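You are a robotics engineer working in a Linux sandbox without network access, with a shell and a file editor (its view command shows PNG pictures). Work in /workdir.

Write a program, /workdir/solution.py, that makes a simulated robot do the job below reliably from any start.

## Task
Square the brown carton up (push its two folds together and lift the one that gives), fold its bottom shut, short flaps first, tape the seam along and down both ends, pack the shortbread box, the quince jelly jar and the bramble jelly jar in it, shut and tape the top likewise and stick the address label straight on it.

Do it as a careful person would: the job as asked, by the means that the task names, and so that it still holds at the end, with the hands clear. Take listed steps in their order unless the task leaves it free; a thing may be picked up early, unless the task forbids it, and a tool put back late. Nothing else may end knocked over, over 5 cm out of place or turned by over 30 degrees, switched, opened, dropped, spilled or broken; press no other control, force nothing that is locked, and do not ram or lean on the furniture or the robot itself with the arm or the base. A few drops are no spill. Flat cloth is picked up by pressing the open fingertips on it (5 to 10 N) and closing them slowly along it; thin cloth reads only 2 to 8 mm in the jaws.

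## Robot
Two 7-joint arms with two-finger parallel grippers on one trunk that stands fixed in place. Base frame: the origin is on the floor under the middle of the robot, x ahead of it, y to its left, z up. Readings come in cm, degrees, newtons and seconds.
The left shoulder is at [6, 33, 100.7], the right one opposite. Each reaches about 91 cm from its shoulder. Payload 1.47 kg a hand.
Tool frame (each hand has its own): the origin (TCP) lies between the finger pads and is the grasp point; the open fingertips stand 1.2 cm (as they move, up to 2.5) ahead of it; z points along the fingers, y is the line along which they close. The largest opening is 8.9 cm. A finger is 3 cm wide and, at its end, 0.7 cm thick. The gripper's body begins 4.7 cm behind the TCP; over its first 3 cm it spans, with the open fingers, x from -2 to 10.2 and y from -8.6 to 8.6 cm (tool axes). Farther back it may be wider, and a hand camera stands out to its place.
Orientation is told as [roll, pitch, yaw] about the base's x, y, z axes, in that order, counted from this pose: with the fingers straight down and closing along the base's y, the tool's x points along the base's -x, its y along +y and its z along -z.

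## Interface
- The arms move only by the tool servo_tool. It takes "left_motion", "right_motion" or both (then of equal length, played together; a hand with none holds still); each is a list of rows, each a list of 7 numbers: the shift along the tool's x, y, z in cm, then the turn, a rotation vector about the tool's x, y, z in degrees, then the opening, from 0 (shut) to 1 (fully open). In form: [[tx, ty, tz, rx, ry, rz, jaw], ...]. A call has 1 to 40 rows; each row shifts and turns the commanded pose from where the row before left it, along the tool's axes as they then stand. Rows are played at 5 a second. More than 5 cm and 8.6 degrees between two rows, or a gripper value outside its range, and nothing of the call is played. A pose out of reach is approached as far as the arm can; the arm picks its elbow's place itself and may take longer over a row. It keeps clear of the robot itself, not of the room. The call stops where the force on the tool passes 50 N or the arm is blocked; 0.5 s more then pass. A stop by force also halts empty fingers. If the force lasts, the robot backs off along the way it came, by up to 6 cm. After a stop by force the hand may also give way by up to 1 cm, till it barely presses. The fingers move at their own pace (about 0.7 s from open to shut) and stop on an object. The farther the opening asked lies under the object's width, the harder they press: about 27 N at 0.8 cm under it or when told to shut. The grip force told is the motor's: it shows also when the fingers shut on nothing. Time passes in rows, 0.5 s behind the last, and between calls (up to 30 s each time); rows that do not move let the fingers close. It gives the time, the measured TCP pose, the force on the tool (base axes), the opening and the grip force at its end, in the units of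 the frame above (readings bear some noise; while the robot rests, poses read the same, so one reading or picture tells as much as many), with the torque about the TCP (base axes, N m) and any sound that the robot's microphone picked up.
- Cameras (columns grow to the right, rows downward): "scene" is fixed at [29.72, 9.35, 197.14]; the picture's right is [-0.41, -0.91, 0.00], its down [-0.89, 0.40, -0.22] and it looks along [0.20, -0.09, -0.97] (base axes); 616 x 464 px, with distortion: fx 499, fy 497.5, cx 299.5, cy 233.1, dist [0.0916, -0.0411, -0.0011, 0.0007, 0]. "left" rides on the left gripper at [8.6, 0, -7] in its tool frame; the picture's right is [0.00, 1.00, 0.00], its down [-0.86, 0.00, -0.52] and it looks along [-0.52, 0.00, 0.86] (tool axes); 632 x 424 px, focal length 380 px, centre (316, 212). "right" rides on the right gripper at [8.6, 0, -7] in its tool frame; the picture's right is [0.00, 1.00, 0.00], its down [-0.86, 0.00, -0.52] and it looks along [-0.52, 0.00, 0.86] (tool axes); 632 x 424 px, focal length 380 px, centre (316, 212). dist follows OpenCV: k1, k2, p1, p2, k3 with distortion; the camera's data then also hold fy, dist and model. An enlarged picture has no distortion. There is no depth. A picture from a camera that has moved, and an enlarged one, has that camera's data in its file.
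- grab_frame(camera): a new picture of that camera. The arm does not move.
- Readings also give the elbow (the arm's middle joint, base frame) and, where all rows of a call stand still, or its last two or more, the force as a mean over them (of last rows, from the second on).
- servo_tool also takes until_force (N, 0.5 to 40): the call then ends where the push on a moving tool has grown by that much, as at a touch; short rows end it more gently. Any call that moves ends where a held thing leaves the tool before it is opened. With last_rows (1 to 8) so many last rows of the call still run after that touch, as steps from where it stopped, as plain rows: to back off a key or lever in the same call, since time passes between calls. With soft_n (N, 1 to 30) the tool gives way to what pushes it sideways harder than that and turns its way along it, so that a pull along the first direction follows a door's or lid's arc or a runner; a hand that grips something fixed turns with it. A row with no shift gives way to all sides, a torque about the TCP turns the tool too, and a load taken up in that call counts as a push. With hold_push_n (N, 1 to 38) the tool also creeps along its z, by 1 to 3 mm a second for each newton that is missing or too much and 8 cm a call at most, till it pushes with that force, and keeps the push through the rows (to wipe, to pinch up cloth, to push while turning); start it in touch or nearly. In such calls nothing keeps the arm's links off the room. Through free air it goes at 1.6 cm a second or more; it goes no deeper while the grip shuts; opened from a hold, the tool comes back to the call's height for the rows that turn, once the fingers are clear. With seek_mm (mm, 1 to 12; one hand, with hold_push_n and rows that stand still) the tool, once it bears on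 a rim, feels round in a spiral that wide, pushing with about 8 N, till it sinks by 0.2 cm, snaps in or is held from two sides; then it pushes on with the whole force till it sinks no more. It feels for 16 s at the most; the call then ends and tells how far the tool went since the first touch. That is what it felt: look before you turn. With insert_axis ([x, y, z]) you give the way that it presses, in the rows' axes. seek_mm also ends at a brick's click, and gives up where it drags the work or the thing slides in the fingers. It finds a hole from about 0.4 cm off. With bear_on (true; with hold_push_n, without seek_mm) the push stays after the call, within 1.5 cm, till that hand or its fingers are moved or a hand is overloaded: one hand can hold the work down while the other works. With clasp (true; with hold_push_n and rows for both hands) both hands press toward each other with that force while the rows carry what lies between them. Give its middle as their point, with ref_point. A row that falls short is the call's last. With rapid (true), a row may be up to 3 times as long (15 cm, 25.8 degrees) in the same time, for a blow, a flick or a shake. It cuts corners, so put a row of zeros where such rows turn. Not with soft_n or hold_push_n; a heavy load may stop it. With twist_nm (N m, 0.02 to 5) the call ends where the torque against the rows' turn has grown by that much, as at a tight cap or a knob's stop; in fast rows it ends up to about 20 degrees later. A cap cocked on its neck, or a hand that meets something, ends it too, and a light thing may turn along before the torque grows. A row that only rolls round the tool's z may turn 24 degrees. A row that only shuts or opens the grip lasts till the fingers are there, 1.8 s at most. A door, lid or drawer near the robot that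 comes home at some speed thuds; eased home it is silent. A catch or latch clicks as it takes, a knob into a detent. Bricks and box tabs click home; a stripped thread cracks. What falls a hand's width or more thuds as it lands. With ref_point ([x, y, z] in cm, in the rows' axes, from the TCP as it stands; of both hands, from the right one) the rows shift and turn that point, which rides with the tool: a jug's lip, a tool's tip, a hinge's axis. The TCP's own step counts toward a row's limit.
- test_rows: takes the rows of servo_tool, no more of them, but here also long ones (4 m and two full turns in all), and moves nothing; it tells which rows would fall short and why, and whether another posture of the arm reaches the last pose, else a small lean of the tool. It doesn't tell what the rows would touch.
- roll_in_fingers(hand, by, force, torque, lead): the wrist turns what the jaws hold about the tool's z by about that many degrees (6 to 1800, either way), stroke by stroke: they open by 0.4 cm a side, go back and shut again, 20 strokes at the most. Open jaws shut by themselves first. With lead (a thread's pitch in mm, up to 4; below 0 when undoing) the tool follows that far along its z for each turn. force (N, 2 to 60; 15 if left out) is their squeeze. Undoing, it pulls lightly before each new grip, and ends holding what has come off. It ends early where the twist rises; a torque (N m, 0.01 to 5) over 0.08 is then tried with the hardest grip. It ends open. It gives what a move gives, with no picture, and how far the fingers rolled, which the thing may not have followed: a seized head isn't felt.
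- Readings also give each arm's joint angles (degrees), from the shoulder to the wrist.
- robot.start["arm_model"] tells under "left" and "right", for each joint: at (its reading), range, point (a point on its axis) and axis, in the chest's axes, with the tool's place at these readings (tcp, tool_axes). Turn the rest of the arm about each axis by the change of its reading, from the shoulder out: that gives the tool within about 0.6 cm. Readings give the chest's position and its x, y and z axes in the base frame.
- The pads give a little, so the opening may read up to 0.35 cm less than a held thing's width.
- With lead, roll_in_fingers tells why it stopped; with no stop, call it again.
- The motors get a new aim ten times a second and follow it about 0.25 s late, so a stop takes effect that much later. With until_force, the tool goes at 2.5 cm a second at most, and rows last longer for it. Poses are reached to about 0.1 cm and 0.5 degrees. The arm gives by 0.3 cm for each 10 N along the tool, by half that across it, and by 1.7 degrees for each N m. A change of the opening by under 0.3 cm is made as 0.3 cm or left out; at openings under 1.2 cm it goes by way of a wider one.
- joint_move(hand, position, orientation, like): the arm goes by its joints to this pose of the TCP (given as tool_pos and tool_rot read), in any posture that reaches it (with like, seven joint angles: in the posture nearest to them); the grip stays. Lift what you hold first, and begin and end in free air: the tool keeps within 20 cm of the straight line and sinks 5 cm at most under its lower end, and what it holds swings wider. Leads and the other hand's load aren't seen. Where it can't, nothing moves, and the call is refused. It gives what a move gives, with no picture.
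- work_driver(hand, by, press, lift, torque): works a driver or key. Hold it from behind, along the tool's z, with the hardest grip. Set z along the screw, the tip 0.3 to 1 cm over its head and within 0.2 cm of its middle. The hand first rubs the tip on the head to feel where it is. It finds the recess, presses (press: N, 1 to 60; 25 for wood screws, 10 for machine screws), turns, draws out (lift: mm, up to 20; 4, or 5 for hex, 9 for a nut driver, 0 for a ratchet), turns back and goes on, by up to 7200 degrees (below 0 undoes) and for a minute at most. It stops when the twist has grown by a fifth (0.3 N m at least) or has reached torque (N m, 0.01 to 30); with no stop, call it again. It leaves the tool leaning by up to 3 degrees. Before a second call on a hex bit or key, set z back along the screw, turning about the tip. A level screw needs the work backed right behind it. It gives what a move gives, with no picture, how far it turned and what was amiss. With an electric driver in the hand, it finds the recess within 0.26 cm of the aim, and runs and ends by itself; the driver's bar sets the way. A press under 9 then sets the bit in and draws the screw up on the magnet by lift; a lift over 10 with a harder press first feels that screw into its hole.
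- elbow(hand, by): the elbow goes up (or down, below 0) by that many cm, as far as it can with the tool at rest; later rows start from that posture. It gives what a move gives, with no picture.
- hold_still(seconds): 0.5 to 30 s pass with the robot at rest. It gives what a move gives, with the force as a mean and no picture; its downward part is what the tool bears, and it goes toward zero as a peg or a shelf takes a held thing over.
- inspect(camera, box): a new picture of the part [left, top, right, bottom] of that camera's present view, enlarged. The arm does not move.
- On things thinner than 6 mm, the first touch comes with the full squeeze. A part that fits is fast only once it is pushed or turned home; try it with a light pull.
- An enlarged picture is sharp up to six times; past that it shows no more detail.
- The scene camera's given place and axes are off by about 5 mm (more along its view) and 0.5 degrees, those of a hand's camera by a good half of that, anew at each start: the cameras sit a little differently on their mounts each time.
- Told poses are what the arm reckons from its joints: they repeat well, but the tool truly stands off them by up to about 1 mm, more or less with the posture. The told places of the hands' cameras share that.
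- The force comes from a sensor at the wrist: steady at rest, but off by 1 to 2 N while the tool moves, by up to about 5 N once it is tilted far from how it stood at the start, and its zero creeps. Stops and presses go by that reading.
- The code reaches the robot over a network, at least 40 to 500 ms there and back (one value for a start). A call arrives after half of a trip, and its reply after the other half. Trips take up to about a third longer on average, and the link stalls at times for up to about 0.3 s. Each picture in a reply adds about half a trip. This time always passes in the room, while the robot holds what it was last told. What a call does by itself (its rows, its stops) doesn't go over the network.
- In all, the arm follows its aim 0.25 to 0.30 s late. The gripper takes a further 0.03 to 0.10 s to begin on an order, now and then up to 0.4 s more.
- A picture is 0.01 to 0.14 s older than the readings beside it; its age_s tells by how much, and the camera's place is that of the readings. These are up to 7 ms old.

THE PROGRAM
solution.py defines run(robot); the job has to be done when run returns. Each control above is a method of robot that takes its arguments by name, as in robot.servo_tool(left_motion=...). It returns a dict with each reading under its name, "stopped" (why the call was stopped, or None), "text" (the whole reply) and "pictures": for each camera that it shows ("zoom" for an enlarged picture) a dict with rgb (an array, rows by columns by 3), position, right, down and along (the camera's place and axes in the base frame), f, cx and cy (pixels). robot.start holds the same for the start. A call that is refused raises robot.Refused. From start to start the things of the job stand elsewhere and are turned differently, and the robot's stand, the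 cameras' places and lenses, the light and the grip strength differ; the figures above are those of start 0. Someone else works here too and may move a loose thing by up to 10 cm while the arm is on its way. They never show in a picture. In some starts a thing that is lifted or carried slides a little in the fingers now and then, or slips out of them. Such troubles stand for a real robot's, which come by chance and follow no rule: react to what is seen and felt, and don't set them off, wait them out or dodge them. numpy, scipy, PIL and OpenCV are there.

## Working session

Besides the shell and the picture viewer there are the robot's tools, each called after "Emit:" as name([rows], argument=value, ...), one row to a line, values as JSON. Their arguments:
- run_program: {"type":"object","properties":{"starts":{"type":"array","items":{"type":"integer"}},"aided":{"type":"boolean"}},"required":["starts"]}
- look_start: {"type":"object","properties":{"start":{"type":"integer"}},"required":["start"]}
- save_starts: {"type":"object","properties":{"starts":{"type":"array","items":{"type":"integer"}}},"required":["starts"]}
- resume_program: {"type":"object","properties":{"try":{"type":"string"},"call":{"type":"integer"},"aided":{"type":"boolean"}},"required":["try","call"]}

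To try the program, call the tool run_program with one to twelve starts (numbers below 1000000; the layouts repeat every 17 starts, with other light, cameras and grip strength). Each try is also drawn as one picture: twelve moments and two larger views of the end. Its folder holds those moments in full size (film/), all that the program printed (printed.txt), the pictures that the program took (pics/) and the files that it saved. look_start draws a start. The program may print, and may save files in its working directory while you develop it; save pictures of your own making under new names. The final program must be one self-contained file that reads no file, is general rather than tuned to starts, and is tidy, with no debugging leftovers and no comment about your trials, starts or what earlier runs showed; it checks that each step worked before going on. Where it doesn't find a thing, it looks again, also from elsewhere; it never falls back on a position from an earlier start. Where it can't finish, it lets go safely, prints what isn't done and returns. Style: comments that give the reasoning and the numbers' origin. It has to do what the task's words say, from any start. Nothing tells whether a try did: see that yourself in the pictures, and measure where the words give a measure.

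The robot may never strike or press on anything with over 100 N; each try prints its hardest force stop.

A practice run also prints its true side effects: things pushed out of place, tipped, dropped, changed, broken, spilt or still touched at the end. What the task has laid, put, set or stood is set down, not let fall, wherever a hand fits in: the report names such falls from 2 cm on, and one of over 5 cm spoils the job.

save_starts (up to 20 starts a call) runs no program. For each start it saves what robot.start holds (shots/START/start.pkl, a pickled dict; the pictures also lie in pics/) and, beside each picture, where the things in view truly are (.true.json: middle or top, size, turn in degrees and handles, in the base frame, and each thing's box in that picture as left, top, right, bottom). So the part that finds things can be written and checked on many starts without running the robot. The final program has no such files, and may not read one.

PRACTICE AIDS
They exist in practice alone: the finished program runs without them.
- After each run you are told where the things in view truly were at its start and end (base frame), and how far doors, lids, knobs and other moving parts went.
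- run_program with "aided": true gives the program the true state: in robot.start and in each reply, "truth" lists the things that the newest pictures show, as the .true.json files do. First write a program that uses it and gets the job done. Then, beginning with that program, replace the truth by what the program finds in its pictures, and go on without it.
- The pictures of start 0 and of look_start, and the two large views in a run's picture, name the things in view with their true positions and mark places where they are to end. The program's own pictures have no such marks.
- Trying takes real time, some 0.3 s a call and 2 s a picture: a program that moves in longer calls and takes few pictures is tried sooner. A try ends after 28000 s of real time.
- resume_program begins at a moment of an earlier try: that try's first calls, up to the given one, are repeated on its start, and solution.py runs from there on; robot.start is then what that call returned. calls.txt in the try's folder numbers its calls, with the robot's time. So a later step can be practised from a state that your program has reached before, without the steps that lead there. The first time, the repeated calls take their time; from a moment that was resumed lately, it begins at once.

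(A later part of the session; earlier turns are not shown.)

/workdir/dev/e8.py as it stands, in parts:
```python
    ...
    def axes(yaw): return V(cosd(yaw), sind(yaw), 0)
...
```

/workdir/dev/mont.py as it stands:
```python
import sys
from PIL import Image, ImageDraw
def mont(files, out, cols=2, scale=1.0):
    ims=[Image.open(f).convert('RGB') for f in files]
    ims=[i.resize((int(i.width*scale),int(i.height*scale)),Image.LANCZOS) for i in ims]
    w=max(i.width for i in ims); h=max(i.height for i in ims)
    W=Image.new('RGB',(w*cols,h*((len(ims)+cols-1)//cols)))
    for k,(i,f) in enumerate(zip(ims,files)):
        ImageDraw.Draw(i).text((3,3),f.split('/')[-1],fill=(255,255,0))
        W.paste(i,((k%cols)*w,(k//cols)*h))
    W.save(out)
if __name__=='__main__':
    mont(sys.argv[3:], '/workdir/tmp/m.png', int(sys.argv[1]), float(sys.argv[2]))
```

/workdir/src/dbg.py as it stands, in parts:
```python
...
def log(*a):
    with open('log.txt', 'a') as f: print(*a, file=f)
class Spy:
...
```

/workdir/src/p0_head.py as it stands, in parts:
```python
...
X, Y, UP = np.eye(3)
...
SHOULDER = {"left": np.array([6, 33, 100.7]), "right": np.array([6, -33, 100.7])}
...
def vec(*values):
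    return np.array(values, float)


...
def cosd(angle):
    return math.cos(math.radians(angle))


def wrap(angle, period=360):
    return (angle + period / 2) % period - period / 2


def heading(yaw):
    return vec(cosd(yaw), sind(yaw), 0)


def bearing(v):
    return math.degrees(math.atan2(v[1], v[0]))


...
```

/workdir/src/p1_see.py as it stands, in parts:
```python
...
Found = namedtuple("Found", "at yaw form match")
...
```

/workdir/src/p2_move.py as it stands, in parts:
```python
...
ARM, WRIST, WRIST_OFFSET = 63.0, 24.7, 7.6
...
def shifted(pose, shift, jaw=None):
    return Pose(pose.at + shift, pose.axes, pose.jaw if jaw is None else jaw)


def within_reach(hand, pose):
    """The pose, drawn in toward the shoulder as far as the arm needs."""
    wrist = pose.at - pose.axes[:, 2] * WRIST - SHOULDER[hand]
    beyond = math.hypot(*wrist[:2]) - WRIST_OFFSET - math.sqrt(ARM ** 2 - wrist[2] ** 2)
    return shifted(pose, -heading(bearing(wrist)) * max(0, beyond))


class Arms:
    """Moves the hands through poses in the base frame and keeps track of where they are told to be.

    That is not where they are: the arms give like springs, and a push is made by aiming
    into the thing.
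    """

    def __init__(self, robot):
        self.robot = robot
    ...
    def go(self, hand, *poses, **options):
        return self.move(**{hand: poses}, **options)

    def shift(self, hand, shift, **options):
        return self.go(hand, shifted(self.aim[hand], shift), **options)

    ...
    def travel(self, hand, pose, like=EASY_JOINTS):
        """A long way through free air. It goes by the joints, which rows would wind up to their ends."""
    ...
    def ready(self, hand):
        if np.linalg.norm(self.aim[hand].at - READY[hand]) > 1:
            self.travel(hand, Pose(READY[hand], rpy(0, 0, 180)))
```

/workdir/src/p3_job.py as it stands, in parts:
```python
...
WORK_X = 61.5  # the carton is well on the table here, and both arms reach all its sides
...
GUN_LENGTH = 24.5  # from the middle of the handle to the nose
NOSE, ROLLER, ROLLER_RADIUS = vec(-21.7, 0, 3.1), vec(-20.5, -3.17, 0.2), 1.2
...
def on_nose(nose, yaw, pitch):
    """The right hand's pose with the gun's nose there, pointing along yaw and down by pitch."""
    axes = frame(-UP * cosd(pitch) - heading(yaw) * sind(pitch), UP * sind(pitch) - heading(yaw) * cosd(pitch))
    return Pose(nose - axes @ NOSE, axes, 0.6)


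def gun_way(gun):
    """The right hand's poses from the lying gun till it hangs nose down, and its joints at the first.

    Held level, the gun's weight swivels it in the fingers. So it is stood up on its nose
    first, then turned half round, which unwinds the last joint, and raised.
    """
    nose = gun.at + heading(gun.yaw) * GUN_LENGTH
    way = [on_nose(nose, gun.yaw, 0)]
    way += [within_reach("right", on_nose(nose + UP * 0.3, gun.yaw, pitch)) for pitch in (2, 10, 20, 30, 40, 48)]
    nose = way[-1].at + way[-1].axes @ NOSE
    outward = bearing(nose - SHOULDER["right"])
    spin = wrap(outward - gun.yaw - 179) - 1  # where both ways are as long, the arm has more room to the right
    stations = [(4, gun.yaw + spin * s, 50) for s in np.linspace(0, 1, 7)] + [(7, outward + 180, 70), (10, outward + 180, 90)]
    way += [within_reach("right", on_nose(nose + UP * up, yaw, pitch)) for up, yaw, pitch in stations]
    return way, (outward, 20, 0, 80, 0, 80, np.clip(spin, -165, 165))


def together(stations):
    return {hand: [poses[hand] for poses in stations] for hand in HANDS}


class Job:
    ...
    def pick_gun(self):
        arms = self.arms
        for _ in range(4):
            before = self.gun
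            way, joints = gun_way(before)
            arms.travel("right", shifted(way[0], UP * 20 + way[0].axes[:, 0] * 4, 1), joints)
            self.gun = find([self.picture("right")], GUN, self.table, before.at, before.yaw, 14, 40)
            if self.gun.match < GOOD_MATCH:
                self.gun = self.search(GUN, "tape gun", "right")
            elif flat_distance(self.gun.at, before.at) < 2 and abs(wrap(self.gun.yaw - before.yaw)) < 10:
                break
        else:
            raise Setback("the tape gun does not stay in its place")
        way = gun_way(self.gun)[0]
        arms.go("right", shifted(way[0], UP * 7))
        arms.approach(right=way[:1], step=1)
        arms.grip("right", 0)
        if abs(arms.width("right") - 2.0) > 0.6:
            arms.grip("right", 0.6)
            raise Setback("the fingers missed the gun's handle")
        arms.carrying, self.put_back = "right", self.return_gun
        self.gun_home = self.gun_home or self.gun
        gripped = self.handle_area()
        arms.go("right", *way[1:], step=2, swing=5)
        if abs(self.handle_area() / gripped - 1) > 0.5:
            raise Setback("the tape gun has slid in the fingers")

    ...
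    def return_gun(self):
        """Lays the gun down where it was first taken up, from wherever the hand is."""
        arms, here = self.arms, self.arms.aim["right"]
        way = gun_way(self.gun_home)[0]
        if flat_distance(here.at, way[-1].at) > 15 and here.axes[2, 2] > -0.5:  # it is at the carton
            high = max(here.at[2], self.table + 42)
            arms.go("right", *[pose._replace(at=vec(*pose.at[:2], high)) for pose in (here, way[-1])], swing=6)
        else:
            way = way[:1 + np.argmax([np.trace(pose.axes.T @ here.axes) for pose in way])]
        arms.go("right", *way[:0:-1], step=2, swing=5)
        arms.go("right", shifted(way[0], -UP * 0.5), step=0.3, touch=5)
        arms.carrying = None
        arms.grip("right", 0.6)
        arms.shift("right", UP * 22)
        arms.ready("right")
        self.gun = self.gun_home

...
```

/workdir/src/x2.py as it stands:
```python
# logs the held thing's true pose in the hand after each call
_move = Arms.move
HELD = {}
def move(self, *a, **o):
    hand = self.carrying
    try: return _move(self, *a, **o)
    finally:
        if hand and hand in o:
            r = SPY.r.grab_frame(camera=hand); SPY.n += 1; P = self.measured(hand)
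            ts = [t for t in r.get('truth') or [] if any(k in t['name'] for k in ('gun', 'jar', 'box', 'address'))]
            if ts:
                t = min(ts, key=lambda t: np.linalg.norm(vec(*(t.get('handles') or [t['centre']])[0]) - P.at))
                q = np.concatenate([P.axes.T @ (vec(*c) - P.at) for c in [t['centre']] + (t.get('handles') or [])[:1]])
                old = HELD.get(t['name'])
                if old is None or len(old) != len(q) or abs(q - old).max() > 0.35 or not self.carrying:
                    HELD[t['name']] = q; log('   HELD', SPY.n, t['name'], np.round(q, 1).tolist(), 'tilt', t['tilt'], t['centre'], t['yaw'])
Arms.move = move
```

```bash
cd /workdir; python - <<'E'
import re
p='src/p2_move.py'; s=open(p).read()
a=s.index('def within_reach'); b=s.index('class Arms')
s=s[:a]+'''def within_reach(hand, pose):
    """The pose, drawn in toward the shoulder as far as the arm needs."""
    inward = -heading(bearing(pose.at - pose.axes[:, 2] * WRIST - SHOULDER[hand]))
    for _ in range(3):
        x, y, z = pose.axes.T @ (pose.at - SHOULDER[hand])
        pose = shifted(pose, inward * max(0, math.hypot(math.hypot(x, y) - WRIST_OFFSET, z - WRIST) - ARM))
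    return pose


'''+s[b:]
open(p,'w').write(s)
p='src/p3_job.py'; s=open(p).read()
a=s.index('def gun_way'); b=s.index('def together')
s=s[:a]+'''def gun_way(gun, lane):
    """The right hand's poses from the lying gun till it hangs nose down, and its joints at the first.

    Held level, the gun's weight may swivel it in the fingers. So it is stood up on its nose
    first, then turned half round, which unwinds the last joint, and raised. Its nose keeps to
    the lane between the carton and the label, and its weight stays over the table.
    """
    nose = gun.at + heading(gun.yaw) * GUN_LENGTH
    outward = bearing(vec(WORK_X, lane) - SHOULDER["right"][:2])
    spin = wrap(outward - gun.yaw - 179) - 1  # where both ways are as long, the arm has more room to the right
    way = [on_nose(nose, gun.yaw, 0)]
    way += [within_reach("right", on_nose(nose + UP * 0.3, gun.yaw + spin * pitch / 600, pitch)) for pitch in (2, 12, 24, 35)]
    nose, end = way[-1].at + way[-1].axes @ NOSE, vec(58, lane, gun.at[2])
    stations = [(nose + (end - nose) * s + UP * 7, gun.yaw + spin * s, 38) for s in np.linspace(0.12, 1, 7)]
    stations += [(end + vec(5, 0, 8), outward + 180, 65), (end + vec(11, 0, 10), outward + 180, 90)]
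    way += [within_reach("right", on_nose(*station)) for station in stations]
    return way, (outward, 20, 0, 80, 0, 80, np.clip(spin, -165, 165))


'''+s[b:]
s=s.replace("way, joints = gun_way(before)","way, joints = gun_way(before, before.at[1])")
s=s.replace("""        way = gun_way(self.gun)[0]
""","""        self.gun_home = self.gun_home or self.gun
        way = gun_way(self.gun, self.gun_home.at[1])[0]
""").replace("""        arms.carrying, self.put_back = "right", self.return_gun
        self.gun_home = self.gun_home or self.gun
""","""        arms.carrying, self.put_back = "right", self.return_gun
""").replace("way = gun_way(self.gun_home)[0]","way = gun_way(self.gun_home, self.gun_home.at[1])[0]")
open(p,'w').write(s)
E
cat > src/x4.py <<'E'
# dry run of the gun's way for all lanes, empty hand
def run(robot):
    global SPY
    SPY = Spy(robot); job = Job(SPY); arms = job.arms
    arms.ready('left'); arms.ready('right')
    for gy, yaw in ((-14,5),(-19,5),(-24,5),(-29,5),(-34,5),(-44,5),(-54,5),(-24,40),(-24,-35),(-24,100),(-24,-100),(-24,180)):
        g = Found(vec(62.7 + (1-cosd(yaw))*8, gy-2.5, 74+8), yaw, (), 1)
        log('=====', gy, yaw)
        try:
            way, joints = gun_way(g, gy-2.5)
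            arms.travel("right", shifted(way[0], UP * 12 + way[0].axes[:, 0] * 4, 1), joints)
            arms.go('right', shifted(way[0], UP*3))
            arms.go('right', *[shifted(p, UP*max(0, 3-i)) for i, p in enumerate(way[1:5])])
            way = [shifted(p, -UP*8) for p in way]
            arms.go('right', *way[5:9]); arms.go('right', *way[9:12]); arms.go('right', *way[12:])
            arms.go('right', *way[-1:4:-1])
        except Setback as e: log('!!', e)
        try:
            arms.shift('right', vec(-8,0,5)); arms.ready('right')
        except Setback as e: log('!!', e)
E
src/mk x4.py
```

```text
(no output)
```

Emit:
run_program(starts=[17])

```text
start 17: the program ran to its end; ended at 352 s after 121 calls; force stops 0; side effects: none; picture: runs/072_start17/film.png
truly, at the start (base frame, cm): brown carton middle [69.4, 10.8, 74.2], turned -93.0 degrees; shortbread box middle [64.6, 41.2, 76.2], turned -163.0 degrees; brown carton inside top [65.5, 11.0, 80.3], turned -93.0 degrees; quince jelly jar middle [55.6, 31.9, 77.0], turned -65.0 degrees; bramble jelly jar middle [71.6, 27.9, 77.0], turned -4.0 degrees; address label middle [62.9, -43.2, 81.5], turned -75.0 degrees; brown carton right bottom flap middle [61.4, -5.4, 74.4], turned to -0.0 degrees (shut 90.0, open 0.0); brown carton back bottom flap middle [61.3, -0.9, 75.0], turned to 0.0 degrees (shut 90.0, open 0.0); brown carton left bottom flap middle [62.4, 15.6, 74.8], turned to 0.0 degrees (shut 90.0, open 0.0); brown carton front bottom flap middle [61.8, 11.1, 74.2], turned to 0.0 degrees (shut 90.0, open 0.0); brown carton back wall middle [68.9, -1.2, 75.0], turned to 178.0 degrees (shut 90.0, open 0.0); brown carton left wall middle [69.6, 15.3, 74.8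], turned to 2.0 degrees (shut 90.0, open 0.0); red tape gun middle [71.9, -23.8, 76.9], turned 5.0 degrees; brown carton back top flap middle [76.5, -1.5, 75.0], turned to 0.0 degrees (shut 90.0, open 0.0); brown carton left top flap middle [76.9, 15.0, 74.8], turned to 0.0 degrees (shut 90.0, open 0.0)
truly, at the end (base frame, cm): brown carton middle [69.4, 10.8, 74.2], turned -93.0 degrees; shortbread box middle [64.6, 41.2, 76.2], turned -163.0 degrees; brown carton inside top [65.5, 11.0, 80.3], turned -93.0 degrees; quince jelly jar middle [55.6, 31.9, 77.0], turned -65.0 degrees; bramble jelly jar middle [71.6, 27.9, 77.0], turned -4.0 degrees; address label middle [62.9, -43.2, 81.5], turned -75.0 degrees; label stand middle [65.5, -42.5, 77.7], turned -75.0 degrees; brown carton left bottom flap middle [62.4, 15.6, 74.8], turned to 0.0 degrees (shut 90.0, open 0.0); red tape gun middle [71.9, -23.8, 76.9], turned 5.0 degrees; brown carton left wall middle [69.6, 15.3, 74.8], turned to 2.0 degrees (shut 90.0, open 0.0); brown carton front bottom flap middle [61.8, 11.1, 74.2], turned to 0.0 degrees (shut 90.0, open 0.0); brown carton right bottom flap middle [61.4, -5.4, 74.4], turned to -0.0 degrees (shut 90.0, open 0.0); brown carton left top flap middle [76.9, 15.0, 74.8], turned to 0.0 degrees (shut 90.0, open 0.0); brown carton back bottom flap middle [61.3, -0.9, 75.0], turned to 0.0 degrees (shut 90.0, open 0.0); brown carton front top flap middle [77.0, 10.4, 74.2], turned to 0.0 degrees (shut 90.0, open 0.0)
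truly, parts that move: brown carton right bottom flap turns from 90 (shut) to 0 (open) degrees: -0 at the start, -0 to -0 on the way, -0 at the end; brown carton back bottom flap turns from 90 (shut) to 0 (open) degrees: 0 at the start, 0 to 0 on the way, 0 at the end; brown carton left bottom flap turns from 90 (shut) to 0 (open) degrees: 0 at the start, 0 to 0 on the way, 0 at the end; brown carton front bottom flap turns from 90 (shut) to 0 (open) degrees: 0 at the start, 0 to 0 on the way, 0 at the end; brown carton back wall turns from 90 (shut) to 0 (open) degrees: 178 at the start, 178 to 178 on the way, 178 at the end; brown carton left wall turns from 90 (shut) to 0 (open) degrees: 2 at the start, 2 to 2 on the way, 2 at the end; brown carton back top flap turns from 90 (shut) to 0 (open) degrees: 0 at the start, 0 to 0 on the way, 0 at the end; brown carton left top flap turns from 90 (shut) to 0 (open) degrees: 0 at the start, 0 to 0 on the way, 0 at the end
```

```bash
cd /workdir; src/lg 072 0 400 j | cut -c1-170 | sed 's/ F [-0-9,]* w[0-9.]*//; s/\[[0-9]*\] run:[0-9]* //'
```

```text
1 L 55.0,31.0,106.0 j 18,2,-16,99,1,79,2
2 R 55.0,-31.1,106.0 j 13,2,-11,99,0,79,2
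===== -14 5
3 R 61.5,-16.6,97.2 j 8,21,11,89,-4,70,-166
4 R 65.5,-16.3,88.0 j 8,34,10,86,-6,61,-166
5 R 56.0,-16.6,97.3 j 6,46,13,51,4,116,-156
6 R 64.0,-2.0,96.9 j 13,29,6,86,39,59,-91
7 R 72.5,-12.1,96.8 j 40,25,-24,102,24,18,-15
8 R 66.0,-17.4,105.7 j -23,28,43,133,-0,-64,-19
9 R 52.7,-14.5,97.1 j 10,36,4,68,16,109,-150
10 R 44.7,-14.5,102.0 j 10,17,6,88,18,107,-148
11 R 54.9,-31.0,106.0 j 8,2,-5,99,0,79,2
===== -19 5
12 R 61.5,-21.6,97.0 j 1,19,12,92,-4,69,-171
13 R 61.5,-21.6,97.0 j 1,19,12,92,-4,69,-171
14 R 65.5,-21.3,88.1 j 2,31,12,89,-7,61,-170
15 R 56.7,-20.4,97.3 j 3,46,13,51,2,117,-159
16 R 65.1,-6.5,97.0 j 8,27,6,88,40,59,-93
17 R 72.9,-18.4,96.9 j 34,23,-22,106,23,16,-16
18 R 66.0,-22.1,105.8 j -28,26,43,135,1,-65,-18
19 R 53.4,-18.2,97.1 j 5,36,6,68,14,110,-152
20 R 45.3,-18.2,102.1 j 6,17,5,88,16,109,-152
21 R 55.0,-31.0,106.0 j 6,2,-4,99,0,79,2
===== -24 5
22 R 61.5,-26.6,97.0 j -8,18,17,95,-6,69,-174
23 R 61.5,-26.6,97.0 j -8,18,17,95,-6,68,-175
24 R 65.5,-26.2,88.1 j -4,30,13,91,-8,60,-174
25 R 57.2,-24.4,97.4 j -1,46,14,50,-0,119,-163
26 R 65.9,-11.1,97.0 j 2,26,9,90,38,60,-94
27 R 73.0,-24.6,96.9 j 29,21,-22,108,23,15,-16
28 R 65.9,-26.8,105.8 j -34,26,45,137,2,-66,-19
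29 R 53.8,-22.1,97.2 j 2,36,5,68,12,111,-156
30 R 45.8,-22.1,102.1 j 2,17,6,88,14,110,-156
31 R 55.0,-31.0,106.0 j 9,2,-7,99,0,79,2
===== -29 5
32 R 61.5,-31.6,97.1 j 17,17,-18,96,5,68,173
33 R 61.5,-31.6,97.1 j 17,17,-18,96,5,68,173
34 R 65.5,-31.2,88.2 j 12,29,-13,93,7,59,172
35 R 57.9,-34.1,97.2 j 10,46,-14,52,-1,117,161
36 R 68.3,-45.5,96.9 j 7,26,-9,91,-39,59,94
37 R 73.1,-31.0,96.7 j -21,20,23,109,-22,15,16
38 R 65.8,-31.5,105.6 j 38,25,-42,138,-3,-67,18
39 R 55.1,-36.9,97.0 j 8,36,-7,68,-12,111,154
40 R 47.1,-36.9,102.0 j 10,17,-7,88,-13,110,155
41 R 55.1,-31.0,106.0 j -1,2,3,99,-0,78,2
===== -34 5
42 R 61.6,-36.6,97.0 j 6,17,-11,95,4,68,169
43 R 61.6,-36.6,97.0 j 6,17,-11,95,4,68,169
44 R 65.5,-36.3,88.2 j 5,29,-10,92,6,59,168
45 R 58.0,-38.2,97.3 j 5,46,-12,51,-4,117,158
46 R 67.7,-50.4,97.0 j -1,26,-5,90,-41,60,94
47 R 73.0,-37.5,96.9 j -26,20,23,109,-22,15,16
48 R 65.8,-36.3,105.8 j 41,28,-50,138,-2,-67,22
49 R 55.2,-40.8,97.2 j 1,36,-2,67,-16,111,153
50 R 47.1,-40.8,102.2 j 2,17,-2,88,-16,109,153
51 R 55.0,-31.0,105.9 j -6,2,9,99,-0,78,2
===== -44 5
52 R 61.5,-46.6,97.1 j -7,20,-8,91,3,70,159
53 R 61.5,-46.7,97.1 j -7,20,-8,91,3,70,159
54 R 65.6,-46.2,88.2 j -6,32,-8,88,5,61,160
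55 R 57.6,-46.2,97.3 j -2,46,-11,51,-8,115,152
56 R 66.1,-59.7,97.0 j -10,28,-5,87,-40,58,90
57 R 72.8,-50.0,96.8 j -37,24,24,104,-23,17,15
58 R 65.9,-45.7,105.8 j 26,27,-43,135,0,-65,18
59 R 54.8,-48.6,97.1 j -5,37,-4,67,-19,108,146
60 R 46.8,-48.6,102.1 j -7,17,-2,88,-21,106,146
61 R 55.1,-31.0,106.0 j -6,2,8,99,-0,79,2
===== -54 5
62 R 61.5,-56.6,97.0 j -17,27,-8,81,4,73,150
63 R 61.5,-56.6,97.0 j -17,27,-8,81,4,73,150
64 R 65.6,-56.3,88.2 j -16,38,-8,78,5,65,151
65 R 56.1,-53.9,97.4 j -8,46,-13,51,-10,113,145
66 R 64.0,-68.8,97.0 j -17,32,-7,83,-39,56,87
67 R 72.0,-62.4,96.9 j -46,30,24,95,-26,20,16
68 R 66.0,-55.2,105.8 j 18,32,-44,129,2,-62,21
69 R 53.3,-56.0,97.1 j -11,37,-6,68,-20,105,140
70 R 45.3,-56.1,102.1 j -11,18,-8,88,-22,103,139
71 R 55.0,-31.0,106.0 j -2,2,5,99,-0,79,2
===== -24 40
72 R 63.6,-27.3,97.0 j 10,21,-5,89,2,70,144
73 R 63.6,-27.3,97.0 j 10,21,-5,89,2,70,144
74 R 66.8,-24.7,88.1 j 11,32,-4,87,2,61,146
75 R 60.7,-26.1,97.4 j 21,46,-10,50,-14,112,142
76 R 71.9,-33.8,97.0 j 12,27,-3,90,-42,55,89
77 R 73.1,-24.7,96.9 j -15,21,22,108,-24,16,18
78 R 65.9,-26.8,105.7 j 46,27,-47,137,-4,-67,21
79 R 59.5,-28.9,97.1 j 16,38,1,66,-25,105,139
80 R 51.5,-28.9,102.1 j 17,19,2,86,-24,105,141
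81 R 55.0,-31.0,106.0 j -3,2,5,100,-0,78,3
===== -24 -35
82 R 63.2,-25.8,97.1 j 1,21,7,89,-3,70,-136
83 R 63.2,-25.8,97.0 j 1,21,7,89,-3,70,-136
84 R 66.5,-28.1,88.2 j -0,31,6,89,-4,60,-138
85 R 62.0,-28.8,97.3 j -11,47,13,50,14,110,-136
86 R 70.7,-18.2,96.9 j -2,27,7,90,40,52,-86
87 R 73.1,-24.6,96.8 j 27,21,-21,108,20,15,-14
88 R 65.9,-26.8,105.7 j -29,24,39,137,1,-66,-15
89 R 60.5,-26.0,97.1 j -8,38,4,66,25,102,-133
90 R 52.5,-26.1,102.1 j -9,18,4,88,26,101,-135
91 R 55.0,-31.0,105.9 j 6,2,-4,99,0,79,2
===== -24 100
92 R 72.3,-27.6,97.1 j 6,44,-3,53,2,84,84
93 R 72.3,-27.6,97.1 j 6,44,-3,53,2,84,84
94 R 71.5,-23.7,88.0 j 10,44,-3,68,2,68,87
95 R 71.5,-18.1,97.3 j 32,49,-15,51,-24,85,100
96 R 75.1,-24.0,96.9 j 22,28,-11,92,-35,38,68
97 R 73.0,-24.8,96.7 j -7,20,14,109,-15,14,11
98 R 65.8,-26.9,105.7 j 33,23,-31,137,-3,-67,13
99 R 71.3,-19.9,97.0 j 27,41,-5,65,-35,78,102
100 R 63.3,-19.8,102.1 j 31,23,-5,85,-37,79,105
101 R 55.0,-31.0,106.0 j 6,2,-4,99,-0,79,2
===== -24 -100
102 R 72.3,-25.3,97.0 j 6,44,1,52,-1,83,-73
103 R 72.3,-25.3,97.1 j 6,44,1,52,-1,83,-73
104 R 71.6,-29.1,88.2 j 3,42,1,70,-0,67,-76
105 R 71.8,-35.0,97.3 j -21,37,13,71,29,73,-96
106 R 74.1,-27.6,97.0 j -8,24,10,97,36,34,-65
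107 R 73.0,-24.7,96.9 j 20,20,-14,108,13,15,-9
108 R 66.0,-26.8,105.8 j -21,22,30,137,1,-66,-11
109 R 71.5,-33.3,97.0 j -16,33,5,79,38,68,-97
110 R 63.5,-33.3,102.1 j -18,15,5,97,40,70,-99
111 R 55.0,-31.0,105.9 j -1,2,4,99,-0,79,2
===== -24 180
112 R 72.7,-27.1,97.1 j 5,45,1,50,-0,84,5
113 R 72.7,-27.1,97.1 j 5,45,1,50,-0,84,5
114 R 75.9,-26.6,88.2 j 5,58,1,44,-0,79,5
115 R 70.2,-26.3,97.2 j 9,14,-3,113,-9,18,13
116 R 71.5,-25.5,96.8 j 7,17,-1,113,-7,13,9
117 R 73.1,-24.7,96.8 j 4,20,3,108,-4,14,4
118 R 66.0,-26.8,105.6 j 10,20,-6,137,-2,-66,3
119 R 69.9,-26.3,97.1 j 8,13,-2,116,-11,12,14
120 R 61.9,-26.2,102.0 j 9,-5,-2,130,-14,18,18
121 R 55.0,-31.0,106.0 j 7,2,-4,99,0,79,2
```

```bash
cd /workdir; src/mk from=068:2:3 x2.py last=3
```

```text
068_start2 call 155
```

Emit:
resume_program(try="068_start2", call=155, aided=true)

```text
start 2: the program ran to its end; ended at 1080 s after 390 calls; force stops 0; side effects: none; picture: runs/073_start2/film.png
truly, at the start (base frame, cm): brown carton middle [59.8, 9.5, 74.2], turned -94.0 degrees; shortbread box middle [62.1, 31.8, 76.2], turned -88.0 degrees; brown carton inside top [55.9, 9.8, 80.3], turned -94.0 degrees; quince jelly jar middle [70.6, 38.7, 77.0], turned -37.0 degrees; bramble jelly jar middle [71.6, 25.7, 77.0], turned 85.0 degrees; address label middle [65.9, -41.1, 81.5], turned -65.0 degrees; brown carton back bottom flap middle [51.3, -1.9, 75.0], turned to 0.0 degrees (shut 90.0, open 0.0); brown carton back wall middle [58.9, -2.4, 75.0], turned to 178.0 degrees (shut 90.0, open 0.0); brown carton left bottom flap middle [52.9, 14.6, 74.8], turned to 0.0 degrees (shut 90.0, open 0.0); brown carton front bottom flap middle [52.2, 10.1, 74.2], turned to 0.0 degrees (shut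 90.0, open 0.0); brown carton back top flap middle [66.5, -3.0, 75.0], turned to 0.0 degrees (shut 90.0, open 0.0); brown carton left wall middle [60.2, 14.0, 74.8], turned to 2.0 degrees (shut 90.0, open 0.0)
truly, at the end (base frame, cm): brown carton middle [55.4, 4.6, 84.6], turned -90.0 degrees; shortbread box middle [59.9, 44.5, 76.2], turned -88.0 degrees; brown carton inside top [61.6, 4.6, 88.6], turned -90.0 degrees; quince jelly jar middle [70.6, 38.7, 77.0], turned -37.0 degrees; bramble jelly jar middle [71.6, 25.7, 77.0], turned 85.0 degrees; address label middle [65.9, -41.1, 81.5], turned -65.0 degrees; brown carton left bottom flap middle [61.6, 12.2, 89.0], turned to 86.3 degrees (shut 90.0, open 0.0); brown carton left wall middle [61.6, 15.3, 84.6], turned to 89.9 degrees (shut 90.0, open 0.0); brown carton front bottom flap middle [57.8, 4.6, 91.1], turned to 51.3 degrees (shut 90.0, open 0.0); brown carton back bottom flap middle [65.4, 4.6, 91.1], turned to 51.3 degrees (shut 90.0, open 0.0); brown carton left top flap middle [61.6, 15.3, 77.4], turned to 0.0 degrees (shut 90.0, open 0.0); brown carton right bottom flap middle [61.6, -3.0, 89.0], turned to 86.3 degrees (shut 90.0, open 0.0); brown carton right wall middle [61.6, -6.1, 84.6], turned to 89.9 degrees (shut 90.0, open 0.0); label stand middle [68.4, -40.0, 77.7], turned -65.0 degrees; red tape gun middle [72.4, -23.8, 76.9], turned 5.0 degrees; brown carton back wall middle [67.8, 4.6, 84.6], turned to 90.1 degrees (shut 90.0, open 0.0)
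truly, parts that move: brown carton back bottom flap turns from 90 (shut) to 0 (open) degrees: 0 at the start, 0 to 90.4 on the way, 51.3 at the end; brown carton back wall turns from 90 (shut) to 0 (open) degrees: 178 at the start, 90 to 178 on the way, 90.1 at the end; brown carton left bottom flap turns from 90 (shut) to 0 (open) degrees: 0 at the start, 0 to 90 on the way, 86.3 at the end; brown carton front bottom flap turns from 90 (shut) to 0 (open) degrees: 0 at the start, 0 to 90.4 on the way, 51.3 at the end; brown carton back top flap turns from 90 (shut) to 0 (open) degrees: 0 at the start, 0 to 2.4 on the way, 0.8 at the end; brown carton left wall turns from 90 (shut) to 0 (open) degrees: 2 at the start, 2 to 90 on the way, 89.9 at the end; brown carton left top flap turns from 90 (shut) to 0 (open) degrees: 0 at the start, 0 to 0 on the way, 0 at the end; brown carton right wall turns from 90 (shut) to 0 (open) degrees: 88.2 at the start, 88.2 to 90 on the way, 89.9 at the end
Stopped, since what was to be pressed gave way. Not done: taping the bottom.
```

```bash
cd /workdir; src/lg 073 184 400 j | grep -v "see_carton\|FIT card\|carry\|squeeze\|tape_holds" | cut -c1-170 | head -120
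```

```text
   TRUE [56.3, -1.7, 84.6] -58.0 90 bbf=49 bw=90 fbf=47 lbf=86 lw=90 rbf=86 rw=90
185 [396] pick_gun:1250 R 61.7,-26.1,97.1 F -0,0,0 w8.9 j -5,18,15,94,-5,69,-174
186 PIC v186_right pick_gun:1251
   FIT red lv5.0 [] -> [62.53, -26.36] 4.9 [] m1.00
187 [399] pick_gun:1260 R 65.4,-26.1,84.1 F 0,0,0 w5.4 j -3,32,11,94,-7,54,-174
188 [403] pick_gun:1261 R 65.3,-26.1,77.1 F -0,0,0 w5.4 j -5,39,13,96,-12,46,-171
189 [404] pick_gun:1262 R 65.3,-26.1,77.1 F 1,0,0 w2.2 j -5,39,13,96,-12,46,-171
190 PIC v190_right handle_area:1274
   HANDLE 25793 [-6.7, 1.8, 0.2, 2.6, 0.1, 0.2]
191 [414] pick_gun:1268 R 70.9,-13.2,96.9 F 0,0,-4 w2.2 j 6,25,5,94,41,42,-76
192 [419] pick_gun:1268 R 65.9,-26.9,105.7 F 0,0,-3 w2.2 j -36,27,47,137,2,-66,-20
   HELD 193 red tape gun [-6.8, 1.7, 1.3, 2.5, 0.0, -0.0] tilt 98 [67.3, -28.4, 98.9] 7.0
194 PIC v194_right handle_area:1274
   HANDLE 29465 [-6.8, 1.7, 1.4, 2.5, 0.0, -0.0]
195 [423] run_tape:1333 L 56.6,9.5,108.3 F -0,0,0 w8.8 j -69,-29,71,115,68,64,102
196 [424] run_tape:1333 L 56.6,9.5,108.2 F -0,0,-0 w4.4 j -69,-29,71,115,68,64,101
197 [426] hold:1323 L 56.6,9.5,97.3 F -0,0,0 w4.4 j -78,-26,88,124,78,52,89
198 [427] hold:1324 L 56.6,9.5,94.0 F 0,0,6 w4.5 j -83,-27,95,125,82,50,84
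199 [429] hold:1325 L 56.7,9.5,92.5 F -1,0,10 w4.5 j -86,-28,98,125,85,50,81
200 [430] hold:1326 L 56.7,9.5,92.3 F -0,-1,11 w4.5 j -87,-28,99,126,86,50,81
201 [431] hold:1326 L 56.7,9.5,92.1 F -0,-1,12 w4.5 j -87,-28,99,126,86,50,80
202 [432] hold:1326 L 56.7,9.5,92.1 F -1,-1,14 w4.6 j -87,-28,99,126,86,50,80
203 [432] hold:1327 L 56.7,9.5,92.0 F -1,-0,15 w4.6 j -87,-28,99,126,86,50,80
204 [435] run_tape:1339 R 78.7,-26.1,104.5 F 0,1,-3 w2.2 j -53,71,69,100,-54,-24,17
206 [439] run_tape:1340 R 80.1,-26.8,92.7 F 0,0,-3 w2.2 j -53,88,71,97,-51,-18,24
208 [440] run_tape:1341 R 79.1,-25.4,92.8 F 0,0,-4 w2.2 j -51,84,68,100,-48,-22,24
210 [442] bear:1319 R 78.9,-25.1,92.7 F 1,-1,-4 w2.2 j -51,83,67,100,-48,-23,24
212 [443] bear:1319 R 78.8,-25.0,92.8 F 3,-4,-3 w2.2 j -51,82,66,101,-47,-25,24
214 [444] bear:1319 R 78.7,-25.0,92.8 F 4,-5,-3 w2.2 j -50,82,66,101,-46,-25,24
216 [446] run_tape:1345 R 78.3,-25.1,94.6 F 3,-4,-4 w2.2 j -52,85,69,102,-50,-26,23
218 [447] bear:1319 R 78.2,-25.1,94.6 F 3,-4,-4 w2.2 j -52,84,68,102,-50,-26,23
220 [449] run_tape:1349 R 78.1,-25.1,96.2 F 3,-4,-4 w2.2 j -52,83,70,102,-49,-26,24
222 [458] run_tape:1350 R 72.5,-16.3,106.8 F 0,-1,6 w2.4 j -42,49,59,116,-30,-44,6
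223 [463] run_tape:1350 R 68.5,-10.0,111.1 F -0,1,4 w2.2 j -31,32,53,122,-20,-48,-11
225 [464] bear:1319 R 68.5,-10.0,111.1 F -0,1,3 w2.2 j -31,32,53,122,-20,-48,-11
227 [466] bear:1319 R 68.5,-10.0,111.1 F -1,0,6 w2.2 j -31,32,53,122,-20,-48,-11
229 [469] run_tape:1353 R 63.5,-2.1,111.5 F 1,-0,6 w2.2 j -15,26,48,126,-2,-54,-26
231 [471] run_tape:1353 R 60.2,2.9,111.5 F 0,-1,6 w2.2 j -5,25,48,125,8,-56,-32
233 [474] run_tape:1359 L 54.8,12.0,98.3 F -0,0,0 w4.3 j -69,-26,77,128,76,54,88 stopped in row 3 (left hand): the held thing left the tool
234 [478] run_tape:1359 L 52.0,51.5,112.0 F 1,0,1 w4.3 j -70,-15,39,109,21,66,-37 R 60.2,3.4,111.5 F -0,-0,7 w2.2 j -4,26,48,125,10,-56,-33
235 [479] bear:1319 R 60.2,3.4,111.5 F -0,-0,6 w2.2 j -4,26,48,125,10,-56,-33
237 [481] run_tape:1361 R 56.5,9.2,111.6 F 0,-1,7 w2.2 j 8,28,47,121,21,-60,-41
239 [488] run_tape:1362 R 46.9,24.5,100.3 F -0,0,1 w2.2 j 50,50,26,98,35,-71,-107
241 [493] run_tape:1366 L 62.0,0.6,105.0 F -0,-0,0 w8.9 j -12,31,54,80,-19,65,-18
242 [494] hold:1323 L 62.0,0.6,96.1 F 0,-0,1 w8.9 j -14,34,53,91,-23,52,-16
243 [495] hold:1324 L 62.0,0.7,92.6 F -0,-0,0 w8.9 j -13,36,50,94,-25,47,-15
244 [497] hold:1325 L 61.9,0.5,91.3 F -2,-2,7 w9.0 j -12,37,50,95,-26,45,-15
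245 [498] hold:1326 L 62.0,0.5,91.0 F -2,0,11 w9.0 j -12,37,50,95,-26,45,-15
246 [499] hold:1326 L 62.1,0.5,90.9 F -2,2,16 w9.1 j -12,37,49,95,-26,44,-15
247 [500] hold:1326 L 62.1,0.5,90.9 F -3,2,17 w9.1 j -12,37,49,96,-26,44,-15
248 [501] hold:1327 L 62.1,0.5,90.9 F 0,-1,17 w9.1 j -12,37,49,96,-26,44,-14
249 [502] bear:1319 R 46.8,24.6,100.1 F -0,1,2 w2.2 j 50,50,25,98,35,-71,-107
251 [503] run_tape:1370 R 46.4,25.3,100.1 F 0,-1,2 w2.2 j 51,51,25,96,36,-71,-108
253 [507] run_tape:1372 R 44.3,28.6,94.3 F -0,1,-4 w2.2 j 58,62,22,85,36,-72,-116
255 [508] bear:1319 R 44.2,28.5,94.3 F -3,5,-4 w2.2 j 58,61,22,86,36,-72,-116
257 [510] run_tape:1375 R 44.2,28.4,92.9 F -3,5,-4 w2.2 j 58,63,22,85,35,-73,-115
259 [511] run_tape:1375 R 44.2,28.4,91.7 F -3,5,-4 w2.2 j 59,65,21,84,35,-73,-114
261 [515] run_tape:1380 R 46.9,24.5,99.3 F -0,0,-4 w2.2 j 46,52,31,97,32,-73,-94
263 [517] run_tape:1380 R 48.3,22.3,101.9 F -1,0,-4 w2.2 j 41,48,34,102,31,-72,-85
265 [520] run_tape:1380 R 49.0,21.0,102.9 F -1,1,-4 w2.2 j 38,46,36,105,31,-72,-79
267 [521] run_tape:1380 R 49.9,19.7,103.7 F -2,3,-4 w2.2 j 34,44,38,108,29,-71,-74
269 [525] run_tape:1383 R 42.8,30.9,92.3 F 0,0,-4 w2.2 j 63,68,21,76,39,-72,-117
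271 [527] run_tape:1384 L 61.8,0.8,101.0 F 0,0,0 w8.9 j -14,32,55,87,-21,58,-17 stopped in row 4 (left hand): the held thing left the tool
272 [531] run_tape:1384 L 52.0,51.5,112.0 F 0,0,1 w8.9 j -73,-15,41,109,22,66,-37 R 42.8,31.0,92.7 F -0,0,-4 w2.2 j 63,67,21,76,39,-72,-117
273 [534] run_tape:1385 R 56.8,8.6,120.2 F 0,1,-4 w2.2 j 6,15,47,117,28,-45,-43
275 [538] return_gun:1282 R 65.9,-26.8,120.2 F 0,0,-5 w2.2 j -22,-0,26,133,-3,-42,2
277 [547] return_gun:1285 R 64.7,-11.4,97.0 F -0,1,-4 w2.2 j -1,31,12,82,34,71,-102
278 [554] return_gun:1285 R 65.3,-25.9,78.1 F 0,1,-3 w2.2 j -4,40,14,93,-11,50,-170
   HELD 279 red tape gun [-6.5, 1.8, 0.4, 2.7, -0.0, 0.2] tilt 3 [71.7, -23.6, 77.5] 4.0
280 [556] return_gun:1286 R 65.4,-26.1,77.2 F 1,0,-0 w2.2 j -5,40,14,96,-12,46,-171 stopped in row 6 (right hand): the force on the tool changed by as much as was asked; 
282 [558] return_gun:1288 R 65.3,-26.1,77.2 F -0,-0,-0 w5.3 j -5,39,14,96,-12,46,-171
283 [560] return_gun:1289 R 65.5,-26.1,99.0 F 0,0,-1 w5.3 j -6,26,18,79,-8,76,-174
284 [564] return_gun:1290 R 55.1,-31.0,106.0 F 0,0,-0 w5.3 j 2,2,0,99,-0,79,2
   TRUE [56.1, -1.5, 84.6] -57.0 90 bbf=52 bw=90 fbf=52 lbf=86 lw=90 rbf=86 rw=90
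   TRUE [55.3, 4.7, 84.6] -90.0 90 bbf=51 bw=90 fbf=51 lbf=86 lw=90 rbf=86 rw=90
   TRUE [55.3, 4.7, 84.6] -90.0 90 bbf=51 bw=90 fbf=51 lbf=86 lw=90 rbf=86 rw=90
   TRUE [56.3, -1.8, 84.6] -57.0 90 bbf=51 bw=90 fbf=51 lbf=86 lw=90 rbf=86 rw=90
328 [668] pick_gun:1250 R 61.3,-26.5,97.0 F -0,0,-1 w8.9 j -7,17,16,95,-5,68,-175
329 PIC v329_right pick_gun:1251
   FIT red lv5.0 [] -> [62.49, -26.35] 4.6 [] m1.00
330 [671] pick_gun:1260 R 65.3,-26.1,84.1 F -0,0,-0 w5.3 j -5,33,14,94,-10,54,-172
331 [675] pick_gun:1261 R 65.3,-26.1,77.1 F -0,0,-1 w5.3 j -3,39,12,96,-11,46,-171
332 [677] pick_gun:1262 R 65.3,-26.1,77.2 F 1,0,0 w2.2 j -3,39,12,96,-11,46,-171
333 PIC v333_right handle_area:1274
   HANDLE 25726 [-6.7, 1.8, 0.2, 2.6, 0.0, 0.2]
334 [686] pick_gun:1268 R 70.9,-13.2,96.8 F 0,-0,-5 w2.2 j 7,25,4,94,41,41,-75
335 [692] pick_gun:1268 R 65.8,-26.6,105.6 F -0,0,-4 w2.2 j -30,25,41,137,2,-66,-17
   HELD 336 red tape gun [-6.9, 1.7, 3.0, 1.7, -0.0, -0.8] tilt 114 [68.9, -28.0, 98.7] 6.0
337 PIC v337_right handle_area:1274
   HANDLE 24513 [-6.8, 1.7, 3.1, 1.7, -0.0, -0.8]
338 [695] run_tape:1333 L 56.5,9.4,108.2 F -0,0,0 w8.9 j -69,-29,71,115,68,64,102
339 [697] run_tape:1333 L 56.6,9.4,108.2 F -0,0,0 w4.5 j -69,-29,71,115,68,64,101
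340 [698] hold:1323 L 56.6,9.5,97.2 F -0,0,0 w4.5 j -77,-27,87,124,79,52,89
341 [700] hold:1324 L 56.6,9.5,94.0 F -0,-1,5 w4.5 j -82,-28,94,125,83,50,84
342 [701] hold:1325 L 56.7,9.4,92.5 F -1,-0,10 w4.6 j -85,-29,98,126,86,50,82
343 [703] hold:1326 L 56.7,9.4,92.2 F -1,1,11 w4.4 j -86,-29,98,126,86,50,82
344 [704] hold:1326 L 56.7,9.5,92.1 F -2,1,15 w4.4 j -86,-29,98,126,87,50,81
345 [705] hold:1327 L 56.7,9.5,92.1 F -0,1,14 w4.4 j -86,-29,98,126,87,49,81
346 [707] run_tape:1339 R 78.7,-25.9,104.5 F -0,0,-3 w2.2 j -50,66,63,97,-60,-28,28
348 [710] run_tape:1340 R 80.1,-26.9,92.8 F 0,0,-4 w2.2 j -51,84,66,94,-60,-21,36
350 [712] run_tape:1341 R 79.1,-25.4,92.8 F 0,0,-4 w2.2 j -49,80,62,97,-55,-26,36
352 [713] bear:1319 R 78.9,-25.0,92.8 F 0,0,-4 w2.2 j -48,78,61,98,-53,-27,35
354 [714] bear:1319 R 78.6,-24.6,92.7 F 0,1,-4 w2.2 j -48,78,60,99,-52,-28,35
356 [716] bear:1319 R 78.4,-24.2,92.8 F 0,1,-4 w2.2 j -47,77,60,100,-51,-29,35
358 [717] bear:1319 R 78.1,-23.7,92.7 F 1,0,-4 w2.2 j -46,76,59,101,-48,-31,34
360 [718] bear:1319 R 77.9,-23.3,92.8 F 1,1,-4 w2.2 j -46,75,58,102,-47,-32,33
!!  Setback what was to be pressed gave way ['action:1416', 'run_tape:1344', 'bear:1319', 'press:551']
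362 [720] withdraw:782 L 55.2,11.7,101.9 F -0,0,-0 w4.4 j -66,-27,72,125,73,57,93
363 [724] stand_aside:679 L 48.0,51.6,110.9 F 0,0,0 w4.4 j -0,-12,-22,108,-1,74,-23
364 [732] return_gun:1285 R 64.8,-11.3,97.0 F 0,1,-1 w2.2 j -4,31,16,82,32,70,-100
365 [739] return_gun:1285 R 65.4,-25.9,78.2 F 1,1,-3 w2.2 j -8,41,19,92,-16,52,-168
   HELD 366 red tape gun [-7.3, 1.9, 0.5, 2.0, 0.1, 0.5] tilt 2 [72.5, -23.5, 77.3] 4.0
367 [741] return_gun:1286 R 65.3,-26.1,77.4 F -1,-0,-2 w2.2 j -9,40,19,95,-16,48,-168 stopped in row 6 (right hand): the force on the tool changed by as much as was asked
369 [743] return_gun:1288 R 65.3,-26.1,77.4 F 0,0,0 w5.4 j -9,40,19,95,-17,48,-168
370 [745] return_gun:1289 R 65.3,-25.9,99.4 F -0,0,-0 w5.4 j -11,27,24,79,-11,77,-172
371 [749] return_gun:1290 R 55.0,-31.0,106.0 F 0,0,0 w5.4 j -2,2,5,99,-0,79,2
372 [751] withdraw:787 L 55.0,30.9,106.0 F -0,-0,-0 w4.4 j 10,2,-8,99,0,78,2
   TRUE [55.3, -0.6, 84.6] -59.0 90 bbf=52 bw=90 fbf=52 lbf=86 lw=90 rbf=86 rw=90
   TRUE [55.4, 4.6, 84.6] -90.0 90 bbf=51 bw=90 fbf=51 lbf=86 lw=90 rbf=86 rw=90
```

```bash
cd /workdir; python dev/mont.py 3 0.8 runs/073_start2/v190_right.png runs/073_start2/v194_right.png runs/073_start2/v337_right.png; ls runs/073_start2 | head -50; grep -c heard runs/073_start2/log.txt
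```

```text
calls.txt
film
film.png
log.txt
pics
printed.txt
solution.py
state3.txt
v158_left.json
v158_left.png
v162_right.json
v162_right.png
v165_left.json
v165_left.png
v168_right.json
v168_right.png
v179_left.json
v179_left.png
v183_right.json
v183_right.png
v186_right.json
v186_right.png
v190_right.json
v190_right.png
v194_right.json
v194_right.png
v286_left.json
v286_left.png
v290_right.json
v290_right.png
v301_left.json
v301_left.png
v305_right.json
v305_right.png
v308_left.json
v308_left.png
v311_right.json
v311_right.png
v322_left.json
v322_left.png
v326_right.json
v326_right.png
v329_right.json
v329_right.png
v333_right.json
v333_right.png
v337_right.json
v337_right.png
v375_left.json
v375_left.png
0
```

View /workdir/tmp/m.png

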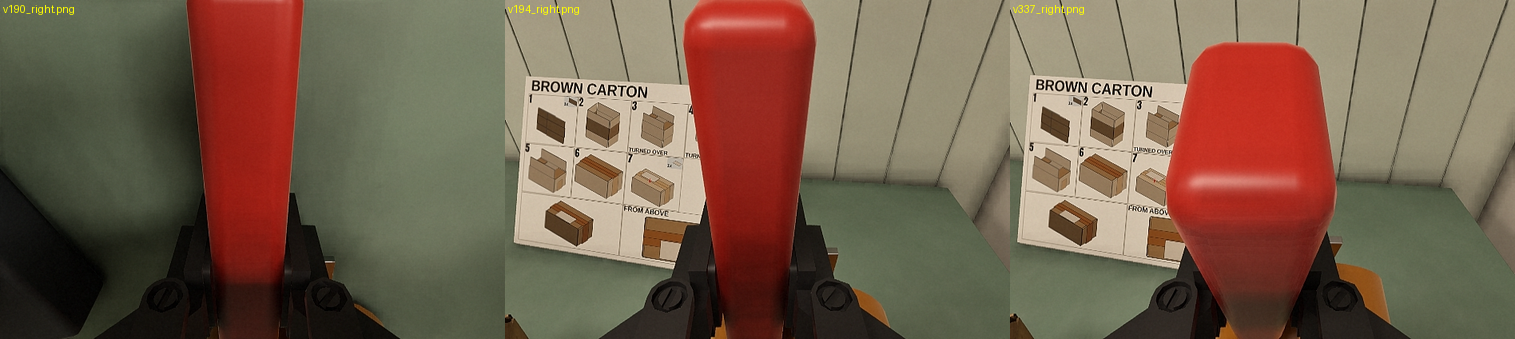

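```bash
cd /workdir; src/lg 066:5 "heard" | sed 's/ F [-0-9,]* w[0-9.]*//' | cut -c1-140 | head -40
```

```text
206 [453] bear:1241 R 76.2,-32.9,93.2 heard: rip
208 [455] run_tape:1267 R 75.6,-33.1,94.9 heard: rip
212 [458] run_tape:1271 R 75.5,-33.0,96.5 heard: rip
214 [467] run_tape:1272 R 70.8,-23.7,107.1 heard: rip, rip
215 [473] run_tape:1272 R 67.5,-17.0,111.2 heard: rip
221 [478] run_tape:1275 R 63.4,-8.8,111.4 heard: rip, rip
223 [481] run_tape:1275 R 60.6,-3.5,111.4 heard: rip
225 [483] run_tape:1281 L 55.6,6.3,98.0 heard: rip stopped in row 3 (left hand): the held thing left the tool
229 [491] run_tape:1283 R 57.3,2.9,111.4 heard: rip
231 [499] run_tape:1284 R 48.9,19.2,100.3 heard: rip, rip, rip
233 [504] run_tape:1288 L 62.1,-5.8,105.2 heard: rip
240 [513] hold:1249 L 62.0,-6.0,90.9 heard: rip
244 [516] run_tape:1292 R 48.5,20.1,100.1 heard: rip
250 [524] bear:1241 R 46.8,23.1,94.7 heard: rip
252 [525] run_tape:1297 R 46.8,23.1,93.3 heard: rip
254 [527] run_tape:1297 R 46.8,23.1,92.1 heard: rip
262 [537] run_tape:1302 R 51.5,14.0,104.0 heard: snap
528 [1133] bear:1241 R 76.9,-31.1,89.7 heard: rip
532 [1136] run_tape:1267 R 76.2,-31.4,91.5 heard: rip
536 [1139] run_tape:1271 R 75.6,-31.7,93.2 heard: rip
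538 [1148] run_tape:1272 R 69.8,-21.7,103.1 heard: rip, rip
539 [1152] run_tape:1272 R 67.4,-17.1,105.3 heard: rip
547 [1159] run_tape:1275 R 63.1,-8.7,105.6 heard: rip, rip
551 [1163] run_tape:1275 R 60.4,-3.3,105.6 heard: rip, rip
557 [1173] run_tape:1283 R 57.4,3.0,105.6 heard: rip, rip
559 [1180] run_tape:1284 R 49.1,19.2,94.6 heard: rip
570 [1195] bear:1241 R 49.0,19.2,94.4 heard: rip
572 [1197] run_tape:1292 R 48.7,20.0,94.4 heard: rip
576 [1202] bear:1241 R 46.9,23.2,88.9 heard: rip
580 [1205] run_tape:1297 R 46.9,23.2,87.5 heard: rip
584 [1208] run_tape:1297 R 47.0,23.1,86.4 heard: rip
586 [1212] run_tape:1302 R 49.2,18.9,93.9 heard: snap, rip, snap, rip, snap, rip, snap, rip
591 [1224] run_tape:1307 R 57.7,2.2,114.5 heard: snap
```

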